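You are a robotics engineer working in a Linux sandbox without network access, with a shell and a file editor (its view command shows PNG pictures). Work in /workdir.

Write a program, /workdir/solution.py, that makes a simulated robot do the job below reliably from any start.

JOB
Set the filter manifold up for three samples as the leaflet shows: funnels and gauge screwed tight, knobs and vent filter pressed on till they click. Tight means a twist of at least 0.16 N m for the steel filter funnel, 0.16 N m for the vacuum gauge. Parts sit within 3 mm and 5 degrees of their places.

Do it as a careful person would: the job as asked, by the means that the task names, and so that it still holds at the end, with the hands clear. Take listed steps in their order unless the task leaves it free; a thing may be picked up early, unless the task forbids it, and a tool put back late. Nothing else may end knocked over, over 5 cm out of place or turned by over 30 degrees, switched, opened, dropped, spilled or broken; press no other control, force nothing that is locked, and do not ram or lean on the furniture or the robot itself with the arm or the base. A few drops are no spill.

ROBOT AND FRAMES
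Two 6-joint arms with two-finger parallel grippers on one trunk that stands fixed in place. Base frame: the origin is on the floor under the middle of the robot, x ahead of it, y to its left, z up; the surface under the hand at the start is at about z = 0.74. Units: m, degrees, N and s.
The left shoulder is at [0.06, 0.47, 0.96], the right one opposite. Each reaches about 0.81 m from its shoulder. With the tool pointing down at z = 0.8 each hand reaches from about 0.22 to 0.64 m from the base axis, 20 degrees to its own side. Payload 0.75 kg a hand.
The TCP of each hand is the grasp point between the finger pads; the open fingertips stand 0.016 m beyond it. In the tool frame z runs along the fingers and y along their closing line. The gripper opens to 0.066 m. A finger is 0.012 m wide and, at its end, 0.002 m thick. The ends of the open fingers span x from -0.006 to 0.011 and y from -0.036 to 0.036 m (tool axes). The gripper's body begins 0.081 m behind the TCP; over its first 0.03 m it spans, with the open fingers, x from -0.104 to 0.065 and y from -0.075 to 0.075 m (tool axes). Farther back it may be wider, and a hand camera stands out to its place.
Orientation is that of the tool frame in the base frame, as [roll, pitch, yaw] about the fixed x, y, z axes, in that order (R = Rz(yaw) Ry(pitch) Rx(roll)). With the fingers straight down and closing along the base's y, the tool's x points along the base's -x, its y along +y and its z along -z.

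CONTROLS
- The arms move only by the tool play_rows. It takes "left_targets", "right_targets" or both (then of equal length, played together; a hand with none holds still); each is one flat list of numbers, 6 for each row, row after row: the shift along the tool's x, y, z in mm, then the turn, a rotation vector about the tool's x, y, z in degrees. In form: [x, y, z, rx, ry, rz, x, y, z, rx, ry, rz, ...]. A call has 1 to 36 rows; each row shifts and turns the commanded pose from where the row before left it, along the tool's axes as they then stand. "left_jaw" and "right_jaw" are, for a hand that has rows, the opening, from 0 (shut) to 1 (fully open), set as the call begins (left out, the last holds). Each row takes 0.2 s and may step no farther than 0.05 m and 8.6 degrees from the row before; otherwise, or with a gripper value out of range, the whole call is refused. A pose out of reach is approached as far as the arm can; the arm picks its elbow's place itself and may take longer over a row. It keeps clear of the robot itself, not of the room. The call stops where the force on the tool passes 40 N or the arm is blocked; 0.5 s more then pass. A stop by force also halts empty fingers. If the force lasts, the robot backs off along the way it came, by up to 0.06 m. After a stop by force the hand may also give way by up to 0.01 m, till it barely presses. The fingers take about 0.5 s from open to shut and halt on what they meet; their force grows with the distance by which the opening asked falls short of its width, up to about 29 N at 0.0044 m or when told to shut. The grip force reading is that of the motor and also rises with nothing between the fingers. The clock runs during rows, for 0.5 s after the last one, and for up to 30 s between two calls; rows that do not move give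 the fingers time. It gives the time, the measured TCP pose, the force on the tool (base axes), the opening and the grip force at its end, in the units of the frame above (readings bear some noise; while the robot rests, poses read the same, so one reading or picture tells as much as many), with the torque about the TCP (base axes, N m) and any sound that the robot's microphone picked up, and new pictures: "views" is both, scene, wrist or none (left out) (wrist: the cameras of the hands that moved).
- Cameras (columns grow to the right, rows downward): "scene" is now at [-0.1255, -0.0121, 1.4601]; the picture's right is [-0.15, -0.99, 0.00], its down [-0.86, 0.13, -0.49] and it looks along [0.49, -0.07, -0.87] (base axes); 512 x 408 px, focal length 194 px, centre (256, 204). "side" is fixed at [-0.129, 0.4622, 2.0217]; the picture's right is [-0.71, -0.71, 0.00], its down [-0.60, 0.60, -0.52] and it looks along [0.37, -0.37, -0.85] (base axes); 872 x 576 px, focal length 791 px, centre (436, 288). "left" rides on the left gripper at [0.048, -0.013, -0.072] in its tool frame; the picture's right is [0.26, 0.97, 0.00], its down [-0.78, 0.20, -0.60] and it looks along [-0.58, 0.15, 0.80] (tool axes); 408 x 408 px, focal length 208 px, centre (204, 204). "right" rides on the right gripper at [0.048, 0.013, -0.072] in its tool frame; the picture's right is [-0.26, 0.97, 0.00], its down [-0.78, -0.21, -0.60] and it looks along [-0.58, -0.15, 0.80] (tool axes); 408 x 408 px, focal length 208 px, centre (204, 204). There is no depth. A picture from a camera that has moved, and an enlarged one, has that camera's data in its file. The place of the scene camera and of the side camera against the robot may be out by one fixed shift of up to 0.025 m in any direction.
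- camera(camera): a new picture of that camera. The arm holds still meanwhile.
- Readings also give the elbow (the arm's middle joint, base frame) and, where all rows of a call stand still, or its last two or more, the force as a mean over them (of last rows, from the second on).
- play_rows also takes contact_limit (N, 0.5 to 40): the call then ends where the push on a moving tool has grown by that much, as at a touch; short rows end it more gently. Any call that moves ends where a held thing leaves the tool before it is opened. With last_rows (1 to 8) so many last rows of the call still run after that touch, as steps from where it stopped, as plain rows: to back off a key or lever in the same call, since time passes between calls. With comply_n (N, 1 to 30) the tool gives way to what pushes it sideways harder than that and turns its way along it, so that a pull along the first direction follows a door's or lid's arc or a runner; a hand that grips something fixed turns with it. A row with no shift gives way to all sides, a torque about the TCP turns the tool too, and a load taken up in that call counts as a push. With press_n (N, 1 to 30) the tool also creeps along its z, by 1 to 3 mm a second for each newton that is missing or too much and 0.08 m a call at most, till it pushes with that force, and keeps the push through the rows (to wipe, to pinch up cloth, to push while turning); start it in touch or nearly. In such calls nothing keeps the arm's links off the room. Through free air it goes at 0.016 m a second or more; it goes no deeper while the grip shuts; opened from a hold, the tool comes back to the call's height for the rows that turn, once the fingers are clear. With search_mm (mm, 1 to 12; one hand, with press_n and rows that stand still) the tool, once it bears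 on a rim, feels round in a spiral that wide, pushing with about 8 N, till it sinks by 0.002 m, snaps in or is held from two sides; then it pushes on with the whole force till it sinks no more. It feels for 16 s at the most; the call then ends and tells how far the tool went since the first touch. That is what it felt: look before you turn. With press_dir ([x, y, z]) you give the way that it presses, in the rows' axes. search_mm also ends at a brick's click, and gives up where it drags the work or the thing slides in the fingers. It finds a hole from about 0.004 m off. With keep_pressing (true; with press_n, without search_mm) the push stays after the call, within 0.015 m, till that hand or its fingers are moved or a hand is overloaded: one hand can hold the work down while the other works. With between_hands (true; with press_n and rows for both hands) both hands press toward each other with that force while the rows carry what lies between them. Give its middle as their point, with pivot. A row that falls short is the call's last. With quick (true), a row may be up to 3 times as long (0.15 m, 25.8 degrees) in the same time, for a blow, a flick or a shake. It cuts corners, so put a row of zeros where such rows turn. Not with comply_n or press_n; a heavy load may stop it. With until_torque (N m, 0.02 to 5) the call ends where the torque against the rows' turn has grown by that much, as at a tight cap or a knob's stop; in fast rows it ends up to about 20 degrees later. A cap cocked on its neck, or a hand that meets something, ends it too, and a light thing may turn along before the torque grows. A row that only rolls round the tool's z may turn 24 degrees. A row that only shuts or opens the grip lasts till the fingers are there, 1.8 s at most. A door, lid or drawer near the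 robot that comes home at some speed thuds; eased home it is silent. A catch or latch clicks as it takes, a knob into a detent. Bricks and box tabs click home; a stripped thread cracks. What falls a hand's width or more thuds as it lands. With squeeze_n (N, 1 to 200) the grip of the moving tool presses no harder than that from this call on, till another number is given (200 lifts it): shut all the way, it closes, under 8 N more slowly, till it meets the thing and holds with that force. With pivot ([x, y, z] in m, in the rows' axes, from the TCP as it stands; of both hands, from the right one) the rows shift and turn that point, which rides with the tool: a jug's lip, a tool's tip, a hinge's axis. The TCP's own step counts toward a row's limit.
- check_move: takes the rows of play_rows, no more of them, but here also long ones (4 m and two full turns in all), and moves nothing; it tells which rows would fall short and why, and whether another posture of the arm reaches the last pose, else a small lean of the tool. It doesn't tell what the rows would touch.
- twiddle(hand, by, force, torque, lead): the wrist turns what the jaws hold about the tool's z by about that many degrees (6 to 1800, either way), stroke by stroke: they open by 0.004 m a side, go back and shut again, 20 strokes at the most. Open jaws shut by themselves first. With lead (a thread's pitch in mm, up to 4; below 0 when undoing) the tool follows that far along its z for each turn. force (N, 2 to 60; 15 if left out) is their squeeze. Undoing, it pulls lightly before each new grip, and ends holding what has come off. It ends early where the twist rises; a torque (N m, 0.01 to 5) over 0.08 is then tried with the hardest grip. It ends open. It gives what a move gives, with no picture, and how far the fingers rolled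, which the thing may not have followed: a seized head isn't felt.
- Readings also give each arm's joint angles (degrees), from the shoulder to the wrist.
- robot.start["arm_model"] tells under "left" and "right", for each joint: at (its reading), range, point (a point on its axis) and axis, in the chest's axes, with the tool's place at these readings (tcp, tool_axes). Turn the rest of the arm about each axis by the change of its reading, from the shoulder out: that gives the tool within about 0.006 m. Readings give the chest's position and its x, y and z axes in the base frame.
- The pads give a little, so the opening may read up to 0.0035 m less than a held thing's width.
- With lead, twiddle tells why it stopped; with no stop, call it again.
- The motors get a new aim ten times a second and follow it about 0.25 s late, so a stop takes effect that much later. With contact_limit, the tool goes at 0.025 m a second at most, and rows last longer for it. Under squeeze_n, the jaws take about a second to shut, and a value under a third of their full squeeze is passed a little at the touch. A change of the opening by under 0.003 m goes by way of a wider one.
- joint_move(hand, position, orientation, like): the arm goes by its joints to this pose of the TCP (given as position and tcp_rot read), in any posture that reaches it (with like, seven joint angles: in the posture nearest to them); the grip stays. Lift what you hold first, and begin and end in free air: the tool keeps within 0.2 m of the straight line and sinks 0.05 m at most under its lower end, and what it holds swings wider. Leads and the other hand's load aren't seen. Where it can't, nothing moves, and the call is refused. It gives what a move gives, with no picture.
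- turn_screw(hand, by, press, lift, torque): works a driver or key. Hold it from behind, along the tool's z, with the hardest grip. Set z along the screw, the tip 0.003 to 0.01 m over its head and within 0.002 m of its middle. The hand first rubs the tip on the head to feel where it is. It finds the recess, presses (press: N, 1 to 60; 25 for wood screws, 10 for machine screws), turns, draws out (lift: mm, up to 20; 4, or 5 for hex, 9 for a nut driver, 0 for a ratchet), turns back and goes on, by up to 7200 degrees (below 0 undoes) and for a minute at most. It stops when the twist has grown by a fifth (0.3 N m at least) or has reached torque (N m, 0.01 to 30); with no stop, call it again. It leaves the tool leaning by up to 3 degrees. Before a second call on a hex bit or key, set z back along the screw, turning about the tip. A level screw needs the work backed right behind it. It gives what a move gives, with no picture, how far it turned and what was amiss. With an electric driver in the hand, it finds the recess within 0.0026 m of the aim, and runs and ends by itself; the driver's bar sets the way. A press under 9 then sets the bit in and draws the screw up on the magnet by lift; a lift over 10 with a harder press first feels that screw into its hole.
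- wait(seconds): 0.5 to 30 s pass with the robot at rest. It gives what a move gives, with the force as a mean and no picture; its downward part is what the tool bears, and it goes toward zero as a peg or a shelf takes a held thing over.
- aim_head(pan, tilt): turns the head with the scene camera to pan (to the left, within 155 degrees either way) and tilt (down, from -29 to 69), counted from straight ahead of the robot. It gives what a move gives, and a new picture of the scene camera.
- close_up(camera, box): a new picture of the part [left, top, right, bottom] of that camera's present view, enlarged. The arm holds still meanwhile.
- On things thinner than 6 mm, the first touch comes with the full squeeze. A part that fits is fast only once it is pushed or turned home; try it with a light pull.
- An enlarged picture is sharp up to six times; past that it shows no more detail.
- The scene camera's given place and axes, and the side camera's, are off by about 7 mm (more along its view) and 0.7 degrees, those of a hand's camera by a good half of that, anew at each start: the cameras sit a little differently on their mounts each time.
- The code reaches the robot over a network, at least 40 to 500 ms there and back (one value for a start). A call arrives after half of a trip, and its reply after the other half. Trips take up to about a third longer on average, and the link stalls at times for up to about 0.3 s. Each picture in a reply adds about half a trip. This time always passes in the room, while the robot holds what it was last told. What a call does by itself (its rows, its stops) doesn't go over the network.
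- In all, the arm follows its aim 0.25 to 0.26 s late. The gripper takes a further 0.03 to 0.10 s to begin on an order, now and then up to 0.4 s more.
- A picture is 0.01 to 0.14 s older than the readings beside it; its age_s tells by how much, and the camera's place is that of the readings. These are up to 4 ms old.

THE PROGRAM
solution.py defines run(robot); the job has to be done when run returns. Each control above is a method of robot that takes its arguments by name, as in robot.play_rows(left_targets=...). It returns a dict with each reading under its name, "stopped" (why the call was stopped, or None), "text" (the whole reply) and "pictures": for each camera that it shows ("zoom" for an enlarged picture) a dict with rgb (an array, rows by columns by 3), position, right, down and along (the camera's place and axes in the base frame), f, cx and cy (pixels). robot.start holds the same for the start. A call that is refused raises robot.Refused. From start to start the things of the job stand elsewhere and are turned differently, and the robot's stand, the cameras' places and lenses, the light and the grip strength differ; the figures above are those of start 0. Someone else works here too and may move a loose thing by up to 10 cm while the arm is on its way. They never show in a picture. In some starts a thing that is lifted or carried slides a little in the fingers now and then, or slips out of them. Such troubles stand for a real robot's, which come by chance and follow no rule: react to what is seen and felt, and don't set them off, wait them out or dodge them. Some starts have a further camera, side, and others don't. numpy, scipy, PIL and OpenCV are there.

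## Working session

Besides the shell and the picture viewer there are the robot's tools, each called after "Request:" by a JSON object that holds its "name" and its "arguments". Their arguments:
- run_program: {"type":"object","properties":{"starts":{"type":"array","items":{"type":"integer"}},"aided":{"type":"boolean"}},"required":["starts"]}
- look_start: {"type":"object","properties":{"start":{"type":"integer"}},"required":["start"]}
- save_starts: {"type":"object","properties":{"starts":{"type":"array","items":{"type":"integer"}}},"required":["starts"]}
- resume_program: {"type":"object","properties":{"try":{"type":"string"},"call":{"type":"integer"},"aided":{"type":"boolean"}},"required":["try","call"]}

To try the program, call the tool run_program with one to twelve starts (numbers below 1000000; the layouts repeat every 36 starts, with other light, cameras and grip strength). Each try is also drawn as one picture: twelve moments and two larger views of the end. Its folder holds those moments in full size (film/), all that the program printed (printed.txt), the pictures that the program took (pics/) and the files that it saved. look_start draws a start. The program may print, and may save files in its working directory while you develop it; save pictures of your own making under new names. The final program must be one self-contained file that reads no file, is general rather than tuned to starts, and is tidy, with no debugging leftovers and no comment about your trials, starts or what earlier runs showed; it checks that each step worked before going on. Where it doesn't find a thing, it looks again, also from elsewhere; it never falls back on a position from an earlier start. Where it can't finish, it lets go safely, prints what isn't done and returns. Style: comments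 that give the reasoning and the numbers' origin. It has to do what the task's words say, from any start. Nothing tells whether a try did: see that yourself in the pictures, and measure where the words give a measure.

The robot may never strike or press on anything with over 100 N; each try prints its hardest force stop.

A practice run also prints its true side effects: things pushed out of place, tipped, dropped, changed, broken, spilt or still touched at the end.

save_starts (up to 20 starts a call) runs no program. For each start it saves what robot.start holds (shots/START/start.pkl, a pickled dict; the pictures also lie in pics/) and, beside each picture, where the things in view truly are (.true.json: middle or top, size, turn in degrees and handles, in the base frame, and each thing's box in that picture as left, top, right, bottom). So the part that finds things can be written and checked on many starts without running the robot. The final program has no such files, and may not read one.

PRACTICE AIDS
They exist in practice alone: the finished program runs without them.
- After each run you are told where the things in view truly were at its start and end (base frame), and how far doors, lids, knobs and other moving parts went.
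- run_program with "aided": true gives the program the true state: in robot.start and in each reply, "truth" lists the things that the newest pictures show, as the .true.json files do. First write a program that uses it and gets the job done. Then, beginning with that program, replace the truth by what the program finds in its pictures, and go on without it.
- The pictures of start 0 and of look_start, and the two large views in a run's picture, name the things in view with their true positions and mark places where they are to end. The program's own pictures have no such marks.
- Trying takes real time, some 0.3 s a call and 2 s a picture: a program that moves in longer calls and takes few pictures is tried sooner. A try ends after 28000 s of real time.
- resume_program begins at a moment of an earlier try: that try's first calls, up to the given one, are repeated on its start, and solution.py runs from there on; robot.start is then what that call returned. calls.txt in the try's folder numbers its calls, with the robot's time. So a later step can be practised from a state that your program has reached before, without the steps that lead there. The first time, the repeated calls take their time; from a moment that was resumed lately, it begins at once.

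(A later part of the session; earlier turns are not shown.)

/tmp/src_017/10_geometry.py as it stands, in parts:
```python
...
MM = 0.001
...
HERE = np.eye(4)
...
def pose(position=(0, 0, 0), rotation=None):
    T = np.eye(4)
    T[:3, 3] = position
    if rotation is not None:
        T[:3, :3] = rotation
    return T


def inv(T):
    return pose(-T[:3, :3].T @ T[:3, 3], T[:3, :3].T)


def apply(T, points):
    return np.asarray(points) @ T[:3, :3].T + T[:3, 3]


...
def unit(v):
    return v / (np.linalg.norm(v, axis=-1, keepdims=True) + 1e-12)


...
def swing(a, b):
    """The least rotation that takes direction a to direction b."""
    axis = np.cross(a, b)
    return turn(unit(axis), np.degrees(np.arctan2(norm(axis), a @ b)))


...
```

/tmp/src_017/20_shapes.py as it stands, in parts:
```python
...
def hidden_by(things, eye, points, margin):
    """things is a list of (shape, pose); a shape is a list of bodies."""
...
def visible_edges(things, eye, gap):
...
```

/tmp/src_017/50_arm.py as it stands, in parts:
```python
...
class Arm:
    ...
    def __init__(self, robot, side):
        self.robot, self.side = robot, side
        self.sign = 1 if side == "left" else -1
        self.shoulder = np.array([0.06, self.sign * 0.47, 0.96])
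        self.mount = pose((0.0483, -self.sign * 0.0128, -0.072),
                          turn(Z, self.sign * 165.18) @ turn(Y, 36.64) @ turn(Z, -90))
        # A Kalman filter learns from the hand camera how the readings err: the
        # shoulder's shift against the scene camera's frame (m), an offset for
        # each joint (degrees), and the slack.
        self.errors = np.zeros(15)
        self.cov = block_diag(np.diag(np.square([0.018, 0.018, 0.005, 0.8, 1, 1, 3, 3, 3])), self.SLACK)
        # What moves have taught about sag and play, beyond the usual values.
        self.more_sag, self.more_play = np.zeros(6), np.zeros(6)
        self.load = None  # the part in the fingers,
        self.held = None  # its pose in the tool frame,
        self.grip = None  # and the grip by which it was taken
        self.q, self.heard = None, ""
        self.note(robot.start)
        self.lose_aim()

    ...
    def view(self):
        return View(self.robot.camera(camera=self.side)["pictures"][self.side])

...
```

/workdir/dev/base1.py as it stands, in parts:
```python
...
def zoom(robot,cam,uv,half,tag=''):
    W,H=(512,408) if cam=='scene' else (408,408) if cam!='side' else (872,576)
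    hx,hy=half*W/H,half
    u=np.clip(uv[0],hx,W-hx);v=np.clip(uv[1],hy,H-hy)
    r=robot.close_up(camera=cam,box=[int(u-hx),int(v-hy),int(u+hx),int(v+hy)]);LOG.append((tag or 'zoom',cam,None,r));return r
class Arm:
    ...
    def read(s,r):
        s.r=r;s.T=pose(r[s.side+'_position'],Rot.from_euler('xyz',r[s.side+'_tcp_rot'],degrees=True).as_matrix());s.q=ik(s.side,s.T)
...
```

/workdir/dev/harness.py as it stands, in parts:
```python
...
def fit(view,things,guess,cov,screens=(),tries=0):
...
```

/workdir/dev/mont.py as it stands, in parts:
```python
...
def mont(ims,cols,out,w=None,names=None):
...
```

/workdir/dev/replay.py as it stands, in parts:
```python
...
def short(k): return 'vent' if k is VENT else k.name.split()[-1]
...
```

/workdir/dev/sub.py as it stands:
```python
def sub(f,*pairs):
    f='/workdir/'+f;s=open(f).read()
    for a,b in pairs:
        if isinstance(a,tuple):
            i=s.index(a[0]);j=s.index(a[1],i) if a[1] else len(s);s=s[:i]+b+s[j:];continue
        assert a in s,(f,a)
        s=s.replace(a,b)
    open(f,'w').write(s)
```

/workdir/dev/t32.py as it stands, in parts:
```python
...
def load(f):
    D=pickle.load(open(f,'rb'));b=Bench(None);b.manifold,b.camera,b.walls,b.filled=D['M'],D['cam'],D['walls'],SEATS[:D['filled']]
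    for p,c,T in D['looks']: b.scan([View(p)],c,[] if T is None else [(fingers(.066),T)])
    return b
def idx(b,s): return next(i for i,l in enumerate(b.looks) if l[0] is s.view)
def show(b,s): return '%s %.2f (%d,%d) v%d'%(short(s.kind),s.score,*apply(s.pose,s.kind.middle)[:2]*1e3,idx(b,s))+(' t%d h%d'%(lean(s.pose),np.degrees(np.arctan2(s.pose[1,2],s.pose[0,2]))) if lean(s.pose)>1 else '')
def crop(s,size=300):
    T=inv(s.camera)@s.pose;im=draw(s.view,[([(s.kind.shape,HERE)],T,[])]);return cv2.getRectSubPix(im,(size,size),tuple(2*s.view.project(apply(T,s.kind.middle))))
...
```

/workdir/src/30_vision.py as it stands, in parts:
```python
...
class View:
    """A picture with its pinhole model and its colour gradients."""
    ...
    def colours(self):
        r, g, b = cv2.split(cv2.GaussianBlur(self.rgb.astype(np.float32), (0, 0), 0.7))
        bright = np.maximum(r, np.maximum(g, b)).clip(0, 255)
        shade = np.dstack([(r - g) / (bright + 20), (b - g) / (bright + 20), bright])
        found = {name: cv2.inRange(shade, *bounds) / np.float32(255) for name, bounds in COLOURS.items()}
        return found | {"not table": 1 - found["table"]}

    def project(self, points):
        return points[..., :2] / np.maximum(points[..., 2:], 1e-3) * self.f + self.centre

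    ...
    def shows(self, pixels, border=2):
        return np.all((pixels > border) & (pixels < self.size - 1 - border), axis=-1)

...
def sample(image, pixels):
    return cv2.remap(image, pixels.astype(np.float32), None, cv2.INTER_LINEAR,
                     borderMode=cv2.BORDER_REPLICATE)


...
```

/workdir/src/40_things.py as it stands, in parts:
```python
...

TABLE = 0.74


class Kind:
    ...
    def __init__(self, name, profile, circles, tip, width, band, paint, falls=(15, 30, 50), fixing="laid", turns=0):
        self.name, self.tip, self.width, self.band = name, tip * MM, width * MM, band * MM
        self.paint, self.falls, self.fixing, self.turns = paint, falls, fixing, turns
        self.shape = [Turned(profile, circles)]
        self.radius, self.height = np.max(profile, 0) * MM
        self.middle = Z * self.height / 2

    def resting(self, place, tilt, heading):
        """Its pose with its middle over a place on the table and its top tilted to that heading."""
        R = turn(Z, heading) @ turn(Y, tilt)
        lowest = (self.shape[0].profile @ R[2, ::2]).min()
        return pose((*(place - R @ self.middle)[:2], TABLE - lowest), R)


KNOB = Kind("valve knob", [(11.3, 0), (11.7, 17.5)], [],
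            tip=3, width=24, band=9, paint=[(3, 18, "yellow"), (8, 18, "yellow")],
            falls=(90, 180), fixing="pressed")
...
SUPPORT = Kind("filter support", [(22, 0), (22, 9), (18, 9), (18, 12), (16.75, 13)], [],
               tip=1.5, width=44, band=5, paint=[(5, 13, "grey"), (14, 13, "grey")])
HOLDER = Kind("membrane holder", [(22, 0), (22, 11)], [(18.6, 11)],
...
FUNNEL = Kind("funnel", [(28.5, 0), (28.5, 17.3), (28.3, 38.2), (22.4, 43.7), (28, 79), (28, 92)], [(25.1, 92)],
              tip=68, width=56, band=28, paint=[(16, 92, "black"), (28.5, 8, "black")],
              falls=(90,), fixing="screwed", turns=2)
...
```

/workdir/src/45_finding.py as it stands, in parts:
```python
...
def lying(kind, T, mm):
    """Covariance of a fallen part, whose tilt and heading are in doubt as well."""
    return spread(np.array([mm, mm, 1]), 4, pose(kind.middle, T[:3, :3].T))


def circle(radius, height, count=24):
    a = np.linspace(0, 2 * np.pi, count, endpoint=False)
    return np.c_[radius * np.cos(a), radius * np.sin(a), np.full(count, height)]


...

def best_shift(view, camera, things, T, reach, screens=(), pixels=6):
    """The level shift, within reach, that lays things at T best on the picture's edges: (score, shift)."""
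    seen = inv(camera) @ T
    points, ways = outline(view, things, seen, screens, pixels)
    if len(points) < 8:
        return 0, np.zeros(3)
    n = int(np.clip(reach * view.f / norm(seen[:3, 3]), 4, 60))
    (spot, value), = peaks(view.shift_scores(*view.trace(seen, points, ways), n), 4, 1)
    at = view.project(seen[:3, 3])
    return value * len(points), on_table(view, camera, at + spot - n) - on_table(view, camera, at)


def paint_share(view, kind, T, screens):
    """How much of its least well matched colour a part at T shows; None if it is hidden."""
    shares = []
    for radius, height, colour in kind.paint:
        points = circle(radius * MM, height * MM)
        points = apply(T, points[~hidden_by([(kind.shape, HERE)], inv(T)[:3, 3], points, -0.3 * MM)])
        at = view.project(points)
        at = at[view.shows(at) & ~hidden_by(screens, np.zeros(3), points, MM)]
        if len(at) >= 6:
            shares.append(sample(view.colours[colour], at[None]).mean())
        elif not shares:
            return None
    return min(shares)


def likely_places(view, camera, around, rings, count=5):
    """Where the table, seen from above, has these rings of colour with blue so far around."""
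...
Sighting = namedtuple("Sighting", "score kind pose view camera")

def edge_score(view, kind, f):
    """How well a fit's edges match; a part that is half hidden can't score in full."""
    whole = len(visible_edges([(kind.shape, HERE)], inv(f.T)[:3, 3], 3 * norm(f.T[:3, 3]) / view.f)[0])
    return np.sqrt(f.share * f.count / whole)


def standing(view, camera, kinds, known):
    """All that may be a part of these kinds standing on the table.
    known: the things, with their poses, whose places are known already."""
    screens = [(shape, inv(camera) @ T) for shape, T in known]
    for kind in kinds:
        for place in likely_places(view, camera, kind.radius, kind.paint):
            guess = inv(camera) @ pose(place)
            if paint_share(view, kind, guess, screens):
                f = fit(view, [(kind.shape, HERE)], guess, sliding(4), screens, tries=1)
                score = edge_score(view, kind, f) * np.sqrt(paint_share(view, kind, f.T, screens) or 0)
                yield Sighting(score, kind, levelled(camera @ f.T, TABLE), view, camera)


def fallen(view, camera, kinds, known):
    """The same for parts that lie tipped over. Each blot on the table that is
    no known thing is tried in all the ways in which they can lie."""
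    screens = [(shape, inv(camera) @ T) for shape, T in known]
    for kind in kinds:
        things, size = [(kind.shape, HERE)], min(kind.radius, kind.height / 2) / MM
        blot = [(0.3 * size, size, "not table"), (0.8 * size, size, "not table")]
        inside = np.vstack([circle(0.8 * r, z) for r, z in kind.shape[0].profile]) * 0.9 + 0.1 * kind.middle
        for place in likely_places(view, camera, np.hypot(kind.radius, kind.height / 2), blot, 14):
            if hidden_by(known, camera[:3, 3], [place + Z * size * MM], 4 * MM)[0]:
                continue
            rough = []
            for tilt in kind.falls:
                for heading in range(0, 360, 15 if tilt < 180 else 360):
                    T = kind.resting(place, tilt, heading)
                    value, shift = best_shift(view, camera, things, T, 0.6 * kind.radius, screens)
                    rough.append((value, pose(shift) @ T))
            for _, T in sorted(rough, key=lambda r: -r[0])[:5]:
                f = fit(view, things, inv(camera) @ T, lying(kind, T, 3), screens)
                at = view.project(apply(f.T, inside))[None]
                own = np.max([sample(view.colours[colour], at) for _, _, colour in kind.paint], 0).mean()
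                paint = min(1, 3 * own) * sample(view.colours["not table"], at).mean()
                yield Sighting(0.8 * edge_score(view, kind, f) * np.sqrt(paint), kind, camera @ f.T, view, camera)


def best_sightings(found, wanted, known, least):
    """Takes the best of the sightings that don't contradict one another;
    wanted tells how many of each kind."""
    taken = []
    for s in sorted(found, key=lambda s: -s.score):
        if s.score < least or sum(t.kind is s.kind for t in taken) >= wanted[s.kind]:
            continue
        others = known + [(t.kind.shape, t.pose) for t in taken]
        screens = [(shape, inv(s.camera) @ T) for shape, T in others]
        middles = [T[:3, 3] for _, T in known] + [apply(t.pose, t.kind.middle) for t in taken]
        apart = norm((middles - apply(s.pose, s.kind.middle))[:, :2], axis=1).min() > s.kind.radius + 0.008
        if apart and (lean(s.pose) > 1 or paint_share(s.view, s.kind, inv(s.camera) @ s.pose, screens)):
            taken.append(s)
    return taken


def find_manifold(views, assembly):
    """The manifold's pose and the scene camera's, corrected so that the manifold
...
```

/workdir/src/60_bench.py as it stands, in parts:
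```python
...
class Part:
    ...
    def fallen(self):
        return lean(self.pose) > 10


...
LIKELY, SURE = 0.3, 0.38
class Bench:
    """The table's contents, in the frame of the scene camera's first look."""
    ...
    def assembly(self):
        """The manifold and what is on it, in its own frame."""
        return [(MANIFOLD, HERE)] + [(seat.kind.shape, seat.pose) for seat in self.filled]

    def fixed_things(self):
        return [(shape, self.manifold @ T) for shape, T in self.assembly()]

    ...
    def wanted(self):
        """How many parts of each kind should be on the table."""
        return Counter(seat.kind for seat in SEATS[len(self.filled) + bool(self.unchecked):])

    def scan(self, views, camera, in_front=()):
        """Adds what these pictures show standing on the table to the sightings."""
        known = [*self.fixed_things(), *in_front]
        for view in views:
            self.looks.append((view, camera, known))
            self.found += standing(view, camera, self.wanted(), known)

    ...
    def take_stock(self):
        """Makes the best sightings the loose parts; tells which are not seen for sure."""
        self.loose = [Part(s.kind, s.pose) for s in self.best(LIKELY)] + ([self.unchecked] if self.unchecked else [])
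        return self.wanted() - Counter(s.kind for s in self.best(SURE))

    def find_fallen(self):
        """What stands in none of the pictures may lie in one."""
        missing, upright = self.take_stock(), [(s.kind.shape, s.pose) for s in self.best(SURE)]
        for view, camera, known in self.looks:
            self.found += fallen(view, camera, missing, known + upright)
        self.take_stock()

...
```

View /tmp/a.png

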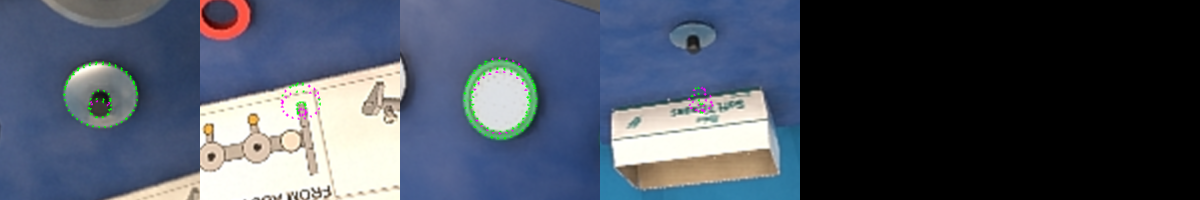

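```bash
cd /workdir && cat > /tmp/ed2.py <<'EOF'
exec(open('/workdir/dev/sub.py').read())
sub('src/30_vision.py',('found | {"not table": 1 - found["table"]}','found | {"not " + name: 1 - found[name] for name in ("table", "green")}'))
sub('src/40_things.py',('(14, 13, "grey")])','(14, 13, "grey"), (20.3, 10, "not green")])'),
 ("[(11.3, 0), (11.7, 17.5)], [],","[(11.3, 0), (11.7, 17.5)], [(4.6, 0)],"),
 ("        self.middle = Z * self.height / 2\n","        self.middle, self.extent = Z * self.height / 2, np.hypot(self.radius, self.height / 2)\n"))
sub('src/45_finding.py',
 (("def edge_score","def standing"),'''def outline_score(view, kind, f, screens):
    """How well a fit's edges match; a part that is half hidden can't score in full.
    Nor can a likeness in the leaflet or off the table, which has little blue around it."""
    whole = len(visible_edges([(kind.shape, HERE)], inv(f.T)[:3, 3], 3 * norm(f.T[:3, 3]) / view.f)[0])
    middle = apply(f.T, kind.middle)
    halo = apply(pose(middle, swing(Z, unit(middle))), circle(kind.extent + 4 * MM, 0))
    at = view.project(halo)
    open_view = view.shows(at) & ~hidden_by(screens, np.zeros(3), 2 * halo, MM)
    blue = (sample(view.colours["table"], at[None]) * open_view).sum() / max(open_view.sum(), 1)
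    return np.sqrt(f.share * f.count / whole) * min(1, blue / 0.6)


'''),
 ("edge_score(view, kind, f)","outline_score(view, kind, f, screens)"),
 ("np.hypot(kind.radius, kind.height / 2), blot","kind.extent, blot"),
 ("0.6 * kind.radius, screens","0.8 * kind.extent, screens"))
EOF
python /tmp/ed2.py && cd dev && cat > t33.py <<'EOF'
from t32 import *
seen=set()
for d in sorted(glob.glob('../runs/01[578]_*'))[int(sys.argv[1])::2]:
    Zs=sorted(glob.glob(d+'/pics/*zoom.png'),key=lambda f:int(os.path.basename(f).split('_')[0]));b=Bench(None);V=[View(pic(f)) for f in Zs[:6]]
    b.manifold,b.camera=find_manifold(V,b.assembly());b.scan(V,b.camera)
    best=b.best(LIKELY);more=best_sightings(b.found,b.wanted()+b.wanted(),b.fixed_things(),.1)
    false=[s for s in more if not any(s is t for t in best)]
    print(d[8:],len(best),[show(b,s) for s in best[-2:]],'FALSE',[show(b,s) for s in false[:1]])
EOF
cat > t34.py <<'EOF'
from t32 import *
for f in sorted(glob.glob('looks/*.pkl'))[int(sys.argv[1])::2]:
    b=load(f);m=b.take_stock();n=len(b.found);t=time.time();b.find_fallen();out=[]
    for s in sorted(b.found[n:],key=lambda s:-s.score):
        if all(norm(s.pose[:3,3]-o.pose[:3,3])>.015 for o in out): out.append(s)
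    print(f[6:-4],[short(k) for k in m.elements()],'%.0fs'%(time.time()-t),[show(b,s) for s in out[:4]],flush=True)
EOF
python t33.py 0 > /tmp/o1 & python t33.py 1; wait; cat /tmp/o1
```

```text
015_start1 20 ['funnel 0.66 (428,257) v3', 'lid 0.59 (577,-717) v2'] FALSE ['vent 0.27 (597,-132) v1']
015_start11 20 ['vent 0.65 (634,-218) v4', 'funnel 0.46 (599,42) v3'] FALSE ['vent 0.18 (748,-477) v5']
015_start2 20 ['funnel 0.55 (489,203) v3', 'funnel 0.54 (603,-40) v4'] FALSE ['vent 0.24 (666,-342) v4']
015_start4 19 ['holder 0.69 (307,267) v0', 'gauge 0.67 (549,-35) v1'] FALSE ['vent 0.27 (832,221) v3']
015_start6 20 ['funnel 0.57 (240,-132) v1', 'knob 0.38 (198,-550) v2'] FALSE ['support 0.27 (844,387) v3']
017_start43 20 ['funnel 0.67 (541,113) v3', 'funnel 0.62 (533,220) v3'] FALSE ['support 0.33 (865,225) v3']
017_start48 20 ['lid 0.65 (565,-661) v5', 'funnel 0.52 (586,136) v3'] FALSE ['funnel 0.13 (524,117) v3']
017_start51 20 ['gauge 0.59 (586,-190) v4', 'funnel 0.53 (306,-34) v1'] FALSE ['vent 0.21 (643,-311) v4']
017_start53 19 ['funnel 0.62 (474,122) v3', 'funnel 0.57 (605,-95) v4'] FALSE ['vent 0.19 (691,-471) v5']
017_start76 19 ['funnel 0.60 (448,325) v3', 'funnel 0.50 (627,162) v3'] FALSE ['vent 0.28 (858,367) v3']
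017_start85 20 ['lid 0.56 (494,-808) v2', 'holder 0.45 (229,-204) v1'] FALSE ['support 0.25 (850,249) v3']
018_start10 20 ['funnel 0.57 (443,87) v3', 'funnel 0.56 (576,-121) v4'] FALSE ['support 0.32 (863,162) v3']
018_start3 20 ['funnel 0.57 (574,-154) v4', 'lid 0.56 (695,-508) v5'] FALSE ['vent 0.16 (709,-377) v4']
018_start6 20 ['funnel 0.57 (240,-132) v1', 'knob 0.38 (198,-550) v2'] FALSE ['support 0.28 (844,387) v3']
015_start0 20 ['holder 0.65 (649,217) v3', 'gauge 0.56 (274,-80) v1'] FALSE ['vent 0.23 (660,44) v3']
015_start10 20 ['funnel 0.57 (443,87) v0', 'funnel 0.54 (576,-121) v4'] FALSE ['support 0.26 (871,355) v3']
015_start13 20 ['vent 0.58 (315,-630) v2', 'holder 0.47 (240,-176) v1'] FALSE ['support 0.27 (847,193) v3']
015_start39 20 ['funnel 0.61 (584,-125) v4', 'lid 0.56 (708,-478) v4'] FALSE ['support 0.14 (843,-691) v5']
015_start44 20 ['funnel 0.60 (625,-55) v4', 'lid 0.55 (501,-794) v2'] FALSE ['vent 0.21 (652,-506) v5']
017_start41 20 ['lid 0.64 (673,-738) v5', 'lid 0.53 (512,-752) v2'] FALSE ['vent 0.26 (705,-554) v2']
017_start45 20 ['funnel 0.65 (337,38) v0', 'gauge 0.63 (278,-353) v1'] FALSE ['vent 0.26 (842,158) v3']
017_start50 20 ['holder 0.63 (319,297) v0', 'funnel 0.55 (579,14) v4'] FALSE ['vent 0.17 (640,-38) v4']
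017_start52 20 ['gauge 0.59 (225,-171) v1', 'lid 0.57 (547,-729) v2'] FALSE ['vent 0.23 (664,-328) v4']
017_start72 20 ['funnel 0.47 (584,-95) v4', 'lid 0.38 (600,-607) v5'] FALSE ['vent 0.20 (658,-349) v4']
017_start78 19 ['funnel 0.57 (249,-151) v1', 'knob 0.31 (178,-742) v2'] FALSE ['support 0.30 (838,160) v3']
018_start1 20 ['funnel 0.66 (428,257) v3', 'lid 0.59 (577,-717) v2'] FALSE ['vent 0.27 (597,-132) v1']
018_start2 20 ['funnel 0.57 (603,-40) v4', 'funnel 0.56 (489,203) v3'] FALSE ['vent 0.26 (691,43) v3']
018_start5 20 ['vent 0.63 (599,-280) v4', 'funnel 0.63 (518,95) v3'] FALSE ['vent 0.27 (721,-564) v2']
```

```bash
cd /workdir/dev; python t34.py 0 > /tmp/o1 & python t34.py 1; wait; cat /tmp/o1
```

```text
017_start53_401 ['funnel'] 30s ['funnel 0.28 (285,-97) v1 t91 h-85', 'funnel 0.25 (514,-930) v2 t89 h-147', 'funnel 0.24 (529,-951) v2 t88 h-147', 'funnel 0.17 (284,-71) v8 t99 h-179']
017_start53_533 ['funnel', 'funnel'] 31s ['funnel 0.55 (273,-126) v1 t91 h-85', 'funnel 0.52 (298,-11) v1 t91 h72', 'funnel 0.35 (273,-125) v1 t88 h94', 'funnel 0.30 (304,4) v1 t87 h-108']
018_start10_64 ['funnel'] 33s ['funnel 0.58 (373,-711) v6 t91 h14', 'funnel 0.32 (371,-712) v2 t88 h-166', 'funnel 0.23 (363,-705) v2 t94 h-151', 'funnel 0.22 (390,-706) v6 t87 h-165']
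018_start1_62 ['funnel'] 35s ['funnel 0.48 (443,149) v9 t91 h-45', 'funnel 0.30 (441,148) v9 t87 h134', 'funnel 0.23 (632,522) v9 t85 h-55', 'funnel 0.19 (269,-881) v2 t99 h-165']
018_start2_62 ['funnel'] 42s ['funnel 0.50 (488,-630) v6 t90 h-34', 'funnel 0.32 (489,-636) v5 t87 h145', 'funnel 0.25 (533,-921) v2 t84 h-143', 'funnel 0.23 (500,-642) v2 t97 h148']
018_start5_134 ['vent'] 36s ['vent 0.56 (531,-652) v6 t57 h53', 'vent 0.40 (701,-170) v4 t85 h-94', 'vent 0.39 (868,-743) v7 t156 h175', 'vent 0.37 (702,-174) v4 t95 h84']
018_start6_61 ['funnel'] 37s ['funnel 0.53 (445,-616) v6 t91 h6', 'funnel 0.30 (461,-614) v6 t87 h-173', 'funnel 0.26 (443,-615) v2 t88 h-174', 'funnel 0.21 (439,-611) v2 t90 h-161']
017_start45_496 ['funnel'] 33s ['funnel 0.22 (595,-954) v6 t84 h7', 'funnel 0.20 (269,-955) v2 t99 h-166', 'funnel 0.18 (850,-647) v7 t86 h-26', 'funnel 0.16 (564,-954) v6 t92 h-177']
017_start53_490 ['funnel'] 29s ['funnel 0.22 (278,-99) v1 t89 h-87', 'funnel 0.22 (509,-929) v2 t89 h-147', 'funnel 0.20 (525,-953) v2 t88 h-147', 'funnel 0.17 (284,-77) v8 t99 h-179']
018_start10_113 ['vent'] 33s ['vent 0.49 (389,-711) v5 t56 h-76', 'vent 0.46 (868,333) v3 t90 h110', 'vent 0.46 (648,-73) v4 t91 h89', 'vent 0.44 (579,-6) v8 t134 h36']
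018_start1_113 ['funnel'] 39s ['funnel 0.50 (443,149) v9 t91 h-45', 'funnel 0.29 (446,151) v0 t87 h135', 'funnel 0.20 (623,517) v9 t90 h-57', 'funnel 0.19 (471,-894) v12 t96 h-175']
018_start2_138 ['gauge'] 43s ['gauge 0.52 (496,-644) v2 t52 h-15', 'gauge 0.43 (385,259) v10 t43 h-85', 'gauge 0.42 (596,72) v3 t38 h-167', 'gauge 0.40 (380,252) v3 t43 h-161']
018_start3_90 ['gauge'] 39s ['gauge 0.59 (478,-669) v12 t51 h-7', 'gauge 0.49 (316,63) v9 t34 h125', 'gauge 0.47 (520,162) v10 t29 h-156', 'gauge 0.40 (341,315) v0 t39 h-146']
018_start5_68 ['funnel'] 41s ['funnel 0.53 (503,-598) v5 t91 h-6', 'funnel 0.29 (736,-540) v12 t99 h-85', 'funnel 0.26 (505,-594) v1 t89 h177', 'funnel 0.24 (502,-602) v1 t87 h168']
```

```bash
cd /workdir/dev; cat > /tmp/t.py <<'EOF'
import sys;sys.path.insert(0,'.')
from t32 import *
ims=[]
for f,ix in (('017_start45_496',(1,7,8,9)),('017_start53_401',(1,7,8,9))):
    D=pickle.load(open('looks/'+f+'.pkl','rb'));ims+=[cv2.resize(D['looks'][i][0]['rgb'][:,:,::-1],(400,400)) for i in ix]
mont(ims,4,'/tmp/a.png',330)
EOF
python /tmp/t.py
```

```text
(no output)
```

View /tmp/a.png

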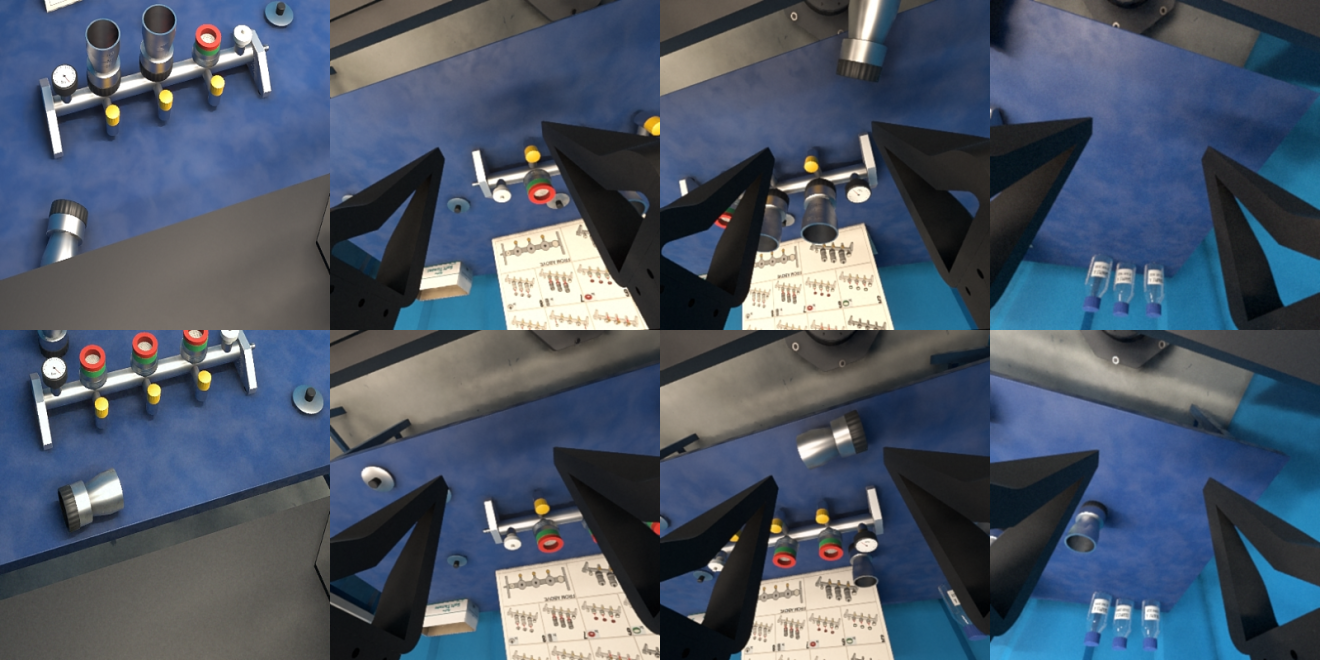

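```bash
cd /workdir/dev; cat > /tmp/t.py <<'EOF'
import sys;sys.path.insert(0,'.')
from t32 import *
np.set_printoptions(precision=0)
ims=[];kind=FUNNEL;size=28.5
for f,ix,p in (('017_start45_496',(1,8),(.23,-.05)),('017_start53_401',(1,8),(.28,-.05))):
    b=load('looks/'+f+'.pkl')
    for i in ix:
        view,camera,known=b.looks[i]
        P=likely_places(view,camera,kind.extent,[(0.3 * size, size, "not table"), (0.8 * size, size, "not table")],100)
        print(f,i,len(P),[(k,(q[:2]*1e3).astype(int).tolist()) for k,q in enumerate(P) if norm(q[:2]-p)<.09])
        S=sorted([s for s in fallen(view,camera,[kind],known) if norm(s.pose[:2,3]-p)<.12],key=lambda s:-s.score)
        print('  ',[show(b,s) for s in S[:3]]);ims+=[crop(s,400) for s in S[:1]]
        ims.append(cv2.resize(cv2.cvtColor(np.uint8(view.colours['table']*255),cv2.COLOR_GRAY2BGR),(400,400)))
mont(ims,4,'/tmp/a.png',300)
EOF
python /tmp/t.py
```

```text
017_start45_496 1 31 [(10, [242, -53]), (26, [182, -38]), (27, [200, -45]), (28, [167, 14])]
   ['funnel 0.15 (263,-60) v1 t83 h-27', 'funnel 0.07 (215,-97) v1 t85 h77', 'funnel 0.06 (246,-43) v1 t88 h-15']
017_start45_496 8 51 [(5, [231, -45])]
   ['funnel 0.08 (219,-18) v8 t95 h-113', 'funnel 0.05 (219,-17) v8 t88 h-107', 'funnel 0.03 (217,-9) v8 t89 h73']
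017_start53_401 1 24 [(1, [307, -125]), (2, [302, -75]), (3, [297, -97]), (16, [205, -17]), (18, [207, -85])]
   ['funnel 0.28 (285,-97) v1 t91 h-85', 'funnel 0.19 (273,-100) v1 t88 h-90', 'funnel 0.19 (273,-100) v1 t88 h-90']
017_start53_401 8 68 [(5, [300, -127]), (10, [295, -75]), (47, [223, 0]), (63, [200, -75])]
   ['funnel 0.17 (284,-71) v8 t99 h-179', 'funnel 0.16 (310,-93) v8 t95 h-82', 'funnel 0.15 (310,-96) v8 t89 h-84']
```

View /tmp/a.png

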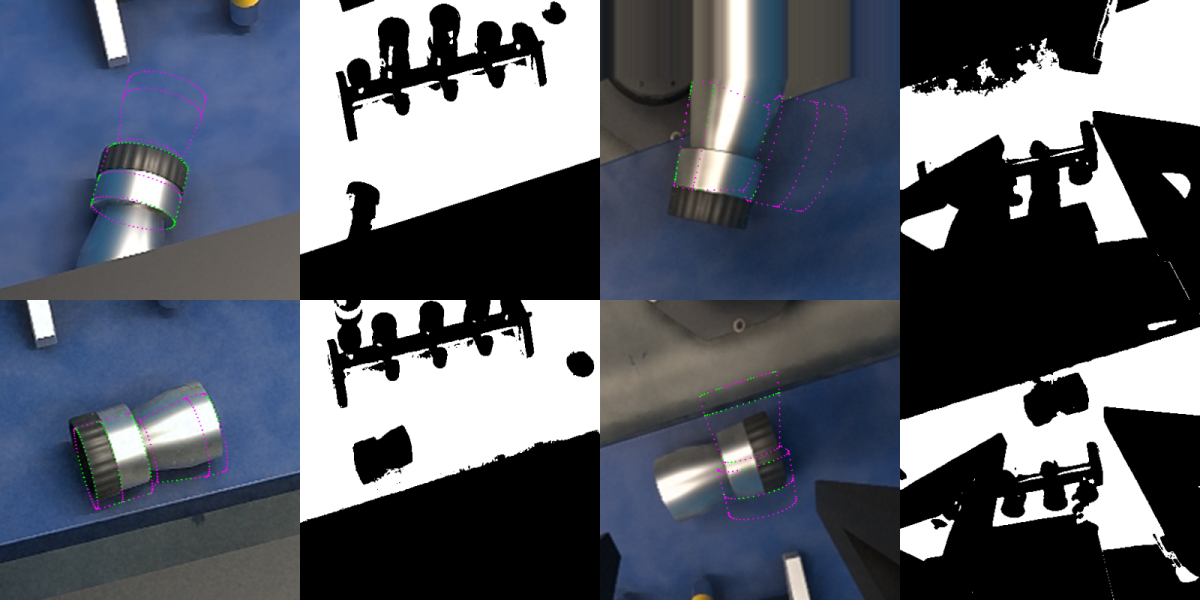

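```bash
cd /workdir && cat > /tmp/ed3.py <<'EOF'
exec(open('/workdir/dev/sub.py').read())
sub('src/45_finding.py',
 (("def best_shift","def paint_share"),""),
 (("def fallen(","def best_sightings"),'''def match_blot(view, camera, kind, T):
    """Slides a part at T over the table till it covers the least blue and has
    the most blue just around it: (how well, pose)."""
    eye, profile = apply(inv(T), camera[:3, 3]), kind.shape[0].profile
    skin = np.vstack([circle(r, z, 12) for r, z in profile]) - kind.middle
    inside, outside = kind.middle + 0.8 * skin, kind.middle + 1.25 * skin
    outside = outside[~hidden_by([(kind.shape, HERE)], eye, 2 * outside - eye, MM)]
    steps = np.linspace(-0.8, 0.8, 17) * kind.extent
    shifts, score = np.array(list(product(steps, steps, [0]))), 1
    for points, colour in ((inside, "not table"), (outside, "table")):
        at = view.project(apply(inv(camera), apply(T, points) + shifts[:, None]))
        score = score * sample(view.colours[colour], at).mean(1)
    return score.max(), pose(shifts[score >= score.max() - 0.01].mean(0)) @ T


def fallen(view, camera, kinds, known):
    """The same for parts that lie tipped over. Each blot on the table that is
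    no known thing is tried in all the ways in which they can lie."""
    screens = [(shape, inv(camera) @ T) for shape, T in known]
    for kind in kinds:
        size = min(kind.radius, kind.height / 2) / MM
        blot = [(0.3 * size, size, "not table"), (0.8 * size, size, "not table")]
        for place in likely_places(view, camera, kind.extent, blot, 20):
            if hidden_by(screens, np.zeros(3), [2 * apply(inv(camera), place + Z * size * MM)], 4 * MM)[0]:
                continue
            rough = [match_blot(view, camera, kind, kind.resting(place, tilt, heading))
                     for tilt in kind.falls for heading in range(0, 360, 15 if tilt < 180 else 360)]
            for match, T in sorted(rough, key=lambda r: -r[0])[:len(rough) // 4]:
                if match > 0.4:
                    f = fit(view, [(kind.shape, HERE)], inv(camera) @ T, lying(kind, T, 3), screens, tries=5)
                    score = 0.8 * outline_score(view, kind, f, screens) * np.sqrt(min(1, match / 0.6))
                    yield Sighting(score, kind, camera @ f.T, view, camera)


'''))
EOF
python /tmp/ed3.py && cd dev;  python t34.py 0 > /tmp/o1 & cd /workdir/dev; sleep 1; python t34.py 1; wait; cat /tmp/o1
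```

```text
017_start53_401 ['funnel'] 41s ['funnel 0.54 (295,-97) v1 t91 h-82', 'funnel 0.37 (296,-96) v1 t88 h96', 'funnel 0.27 (867,-690) v12 t83 h85', 'funnel 0.24 (864,-676) v12 t80 h84']
017_start53_533 ['funnel', 'funnel'] 35s ['funnel 0.55 (273,-126) v1 t91 h-85', 'funnel 0.52 (298,-11) v1 t91 h72', 'funnel 0.35 (273,-125) v1 t88 h94', 'funnel 0.34 (685,-120) v8 t90 h91']
018_start10_64 ['funnel'] 34s ['funnel 0.61 (373,-710) v6 t91 h14', 'funnel 0.41 (837,343) v9 t108 h18', 'funnel 0.39 (843,345) v9 t71 h-163', 'funnel 0.33 (372,-710) v6 t88 h-166']
018_start1_62 ['funnel'] 25s ['funnel 0.54 (443,149) v9 t91 h-44', 'funnel 0.46 (849,228) v9 t70 h-175', 'funnel 0.36 (867,419) v9 t71 h-159', 'funnel 0.33 (446,151) v0 t87 h135']
018_start2_62 ['funnel'] 31s ['funnel 0.55 (486,-632) v2 t91 h-34', 'funnel 0.43 (853,185) v9 t71 h-179', 'funnel 0.40 (876,185) v9 t111 h1', 'funnel 0.37 (487,-634) v5 t87 h145']
018_start5_134 ['vent'] 62s ['vent 0.43 (705,-569) v6 t151 h178', 'vent 0.42 (531,-655) v5 t92 h12', 'vent 0.38 (700,-420) v8 t150 h-173', 'vent 0.38 (530,-657) v5 t48 h85']
018_start6_61 ['funnel'] 27s ['funnel 0.59 (444,-616) v6 t91 h6', 'funnel 0.37 (444,-616) v6 t86 h-173', 'funnel 0.36 (807,363) v9 t71 h-162', 'funnel 0.35 (819,176) v9 t90 h-91']
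017_start45_496 ['funnel'] 42s ['funnel 0.41 (211,-35) v8 t95 h155', 'funnel 0.37 (852,356) v9 t71 h-162', 'funnel 0.33 (836,167) v9 t76 h-178', 'funnel 0.31 (872,361) v9 t89 h-79']
017_start53_490 ['funnel'] 38s ['funnel 0.56 (295,-97) v1 t91 h-82', 'funnel 0.38 (295,-96) v1 t88 h97', 'funnel 0.27 (789,-935) v5 t90 h-137', 'funnel 0.27 (862,-691) v12 t85 h86']
018_start10_113 ['vent'] 67s ['vent 0.51 (803,-671) v6 t155 h-175', 'vent 0.51 (847,312) v10 t91 h-71', 'vent 0.43 (387,-705) v2 t129 h-46', 'vent 0.37 (618,-155) v8 t149 h-175']
018_start1_113 ['funnel'] 25s ['funnel 0.56 (445,150) v0 t91 h-45', 'funnel 0.41 (847,410) v9 t107 h22', 'funnel 0.35 (884,406) v3 t91 h116', 'funnel 0.34 (844,227) v9 t83 h-175']
018_start2_138 ['gauge'] 38s ['gauge 0.52 (495,-643) v5 t52 h-15', 'gauge 0.45 (699,57) v10 t84 h-104', 'gauge 0.38 (502,-637) v6 t176 h85', 'gauge 0.36 (833,-645) v12 t87 h87']
018_start3_90 ['gauge'] 29s ['gauge 0.55 (485,-672) v5 t53 h-7', 'gauge 0.41 (570,-913) v6 t90 h-124', 'gauge 0.38 (574,-896) v6 t92 h-125', 'gauge 0.38 (817,-629) v6 t90 h95']
018_start5_68 ['funnel'] 27s ['funnel 0.54 (502,-597) v5 t91 h-6', 'funnel 0.36 (503,-598) v5 t87 h173', 'funnel 0.26 (872,-730) v12 t84 h83', 'funnel 0.25 (708,-213) v4 t95 h85']
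```

```bash
cd /workdir && cat > /tmp/ed4.py <<'EOF'
exec(open('/workdir/dev/sub.py').read())
sub('src/45_finding.py',
 ("def match_blot(view, camera, kind, T):","def match_blot(view, camera, kind, T, reach):"),
 ("    steps = np.linspace(-0.8, 0.8, 17) * kind.extent\n","    steps = np.linspace(-reach, reach, 17)\n"),
 (("            if hidden_by(screens, np.zeros(3), [2 * apply","def best_sightings"),'''            behind = 2 * apply(inv(camera), place + Z * size * MM)
            if hidden_by(screens, np.zeros(3), [behind], 4 * MM)[0] or norm(abs(place) - SHOULDER) > 0.78:
                continue
            rough = [match_blot(view, camera, kind, kind.resting(place, tilt, heading), 0.8 * kind.extent)
                     for tilt in kind.falls for heading in range(0, 360, 15 if tilt < 180 else 360)]
            for match, T in rough:
                if match > max(0.4, 0.8 * max(match for match, _ in rough)):
                    f = fit(view, [(kind.shape, HERE)], inv(camera) @ T, lying(kind, T, 3), screens, tries=4)
                    match, _ = match_blot(view, camera, kind, camera @ f.T, 0)
                    score = 0.85 * outline_score(view, kind, f, screens) * np.sqrt(min(1, match / 0.8))
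                    yield Sighting(score, kind, camera @ f.T, view, camera)


'''))
sub('src/40_things.py',("TABLE = 0.74\n","TABLE = 0.74\nSHOULDER = np.array([0.06, 0.47, 0.96])  # the left one\n"))
sub('src/50_arm.py',("np.array([0.06, self.sign * 0.47, 0.96])","SHOULDER * (1, self.sign, 1)"))
EOF
python /tmp/ed4.py && cd dev;  python t34.py 0 > /tmp/o1 & cd /workdir/dev; sleep 1; python t34.py 1 | cut -c1-140; wait; cut -c1-140 /tmp/o1
```

```text
017_start53_401 ['funnel'] 15s ['funnel 0.57 (295,-97) v1 t91 h-82', 'funnel 0.39 (296,-96) v1 t88 h96', 'funnel 0.19 (706,-445) v5 t99 h-77
017_start53_533 ['funnel', 'funnel'] 21s ['funnel 0.56 (273,-126) v1 t91 h-85', 'funnel 0.55 (298,-11) v1 t91 h72', 'funnel 0.35 (298,-11) v
018_start10_64 ['funnel'] 26s ['funnel 0.65 (373,-710) v6 t91 h14', 'funnel 0.38 (372,-711) v6 t87 h-165', 'funnel 0.27 (642,-111) v8 t88 h9
018_start1_62 ['funnel'] 22s ['funnel 0.55 (445,150) v3 t91 h-45', 'funnel 0.35 (446,151) v0 t87 h135', 'funnel 0.28 (431,161) v9 t90 h-45',
018_start2_62 ['funnel'] 22s ['funnel 0.56 (486,-632) v2 t91 h-34', 'funnel 0.37 (487,-634) v5 t87 h145', 'funnel 0.28 (478,-634) v5 t79 h13
018_start5_134 ['vent'] 68s ['vent 0.60 (531,-653) v12 t57 h55', 'vent 0.38 (531,-654) v12 t154 h125', 'vent 0.37 (530,-653) v2 t138 h-18', 
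018_start6_61 ['funnel'] 28s ['funnel 0.62 (444,-616) v6 t91 h6', 'funnel 0.39 (444,-616) v6 t86 h-173', 'funnel 0.28 (616,-378) v5 t80 h-11
017_start45_496 ['funnel'] 18s ['funnel 0.35 (211,-35) v8 t95 h155', 'funnel 0.26 (651,-132) v4 t94 h89', 'funnel 0.23 (784,-680) v6 t70 h-1
017_start53_490 ['funnel'] 17s ['funnel 0.59 (295,-97) v1 t91 h-82', 'funnel 0.40 (295,-96) v1 t88 h97', 'funnel 0.25 (291,-96) v1 t108 h75'
018_start10_113 ['vent'] 53s ['vent 0.53 (389,-711) v2 t56 h-75', 'vent 0.45 (387,-705) v2 t129 h-46', 'vent 0.37 (388,-705) v2 t58 h143', '
018_start1_113 ['funnel'] 20s ['funnel 0.57 (445,150) v0 t91 h-44', 'funnel 0.35 (446,151) v0 t87 h135', 'funnel 0.32 (641,-501) v7 t114 h-2
018_start2_138 ['gauge'] 36s ['gauge 0.59 (496,-644) v2 t51 h-16', 'gauge 0.42 (491,-637) v12 t91 h-16', 'gauge 0.41 (502,-637) v6 t174 h53'
018_start3_90 ['gauge'] 40s ['gauge 0.63 (478,-669) v12 t51 h-7', 'gauge 0.51 (476,-668) v12 t95 h-12', 'gauge 0.43 (487,-670) v12 t84 h169'
018_start5_68 ['funnel'] 24s ['funnel 0.57 (504,-598) v2 t90 h-6', 'funnel 0.37 (503,-598) v5 t87 h173', 'funnel 0.26 (728,-541) v12 t99 h-8
```

```bash
cd /workdir/dev; cat > /tmp/t.py <<'EOF'
import sys;sys.path.insert(0,'.')
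from t32 import *
b=load('looks/018_start1_113.pkl')
print([show(b,s) for s in b.found if s.kind is KNOB and s.score>.2])
known=[(s.kind.shape,s.pose) for s in b.best(.7)]
F=sorted([s for v,c,k in b.looks for s in fallen(v,c,[KNOB],k+known)],key=lambda s:-s.score)
print([show(b,s) for s in F[:12]])
sc={}
for f in sorted(glob.glob('looks/018*.pkl')):
    b=load(f);b.found=[s for s in b.found if idx(b,s)<6]
    for s in b.best(.3): sc.setdefault(short(s.kind),[]).append(round(float(s.score),2))
for k,v in sc.items(): print(k,sorted(set(v))[:8],np.median(v))
EOF
python /tmp/t.py; grep -n "LAID again knob" -B0 ../runs/018_start1/printed.txt
```

```text
['knob 1.00 (400,-441) v1', 'knob 0.97 (388,-626) v2', 'knob 0.47 (572,-598) v2', 'knob 0.94 (400,-441) v2', 'knob 0.93 (388,-626) v5', 'knob 0.96 (400,-441) v5', 'knob 0.49 (572,-598) v5', 'knob 0.79 (580,-598) v6', 'knob 0.96 (392,-626) v6', 'knob 0.53 (576,-602) v7', 'knob 0.77 (400,-442) v7', 'knob 0.85 (400,-437) v11', 'knob 1.00 (393,-624) v12', 'knob 0.71 (578,-596) v12']
['knob 0.52 (427,187) v10 t88 h135', 'knob 0.50 (427,187) v10 t88 h134', 'knob 0.49 (427,187) v10 t91 h-44', 'knob 0.48 (427,187) v10 t91 h-45', 'knob 0.44 (430,191) v10 t88 h136', 'knob 0.44 (430,191) v10 t88 h133', 'knob 0.42 (401,162) v10 t90 h50', 'knob 0.42 (403,163) v10 t88 h135', 'knob 0.41 (403,163) v10 t91 h-44', 'knob 0.41 (405,165) v10 t88 h136', 'knob 0.39 (430,190) v10 t91 h-44', 'knob 0.39 (403,163) v10 t91 h-43']
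ring [0.9, 0.91, 0.93, 0.94, 0.95, 0.96, 0.97, 0.99] 0.96
knob [0.41, 0.49, 0.65, 0.88, 0.89, 0.9, 0.91, 0.92] 0.94
holder [0.64, 0.65, 0.66, 0.68, 0.69, 0.7, 0.71, 0.72] 0.745
lid [0.58, 0.6, 0.64, 0.65, 0.66, 0.67, 0.68, 0.69] 0.69
support [0.65, 0.67, 0.68, 0.69, 0.7, 0.71, 0.72, 0.73] 0.71
funnel [0.43, 0.56, 0.57, 0.58, 0.59, 0.62, 0.63, 0.64] 0.64
gauge [0.55, 0.58, 0.6, 0.67, 0.68, 0.69] 0.635
vent [0.64, 0.65, 0.67, 0.69, 0.7, 0.72, 0.74] 0.695
35:LAID again knob 90 [ 567.2 -597.7  751.7] -90
```

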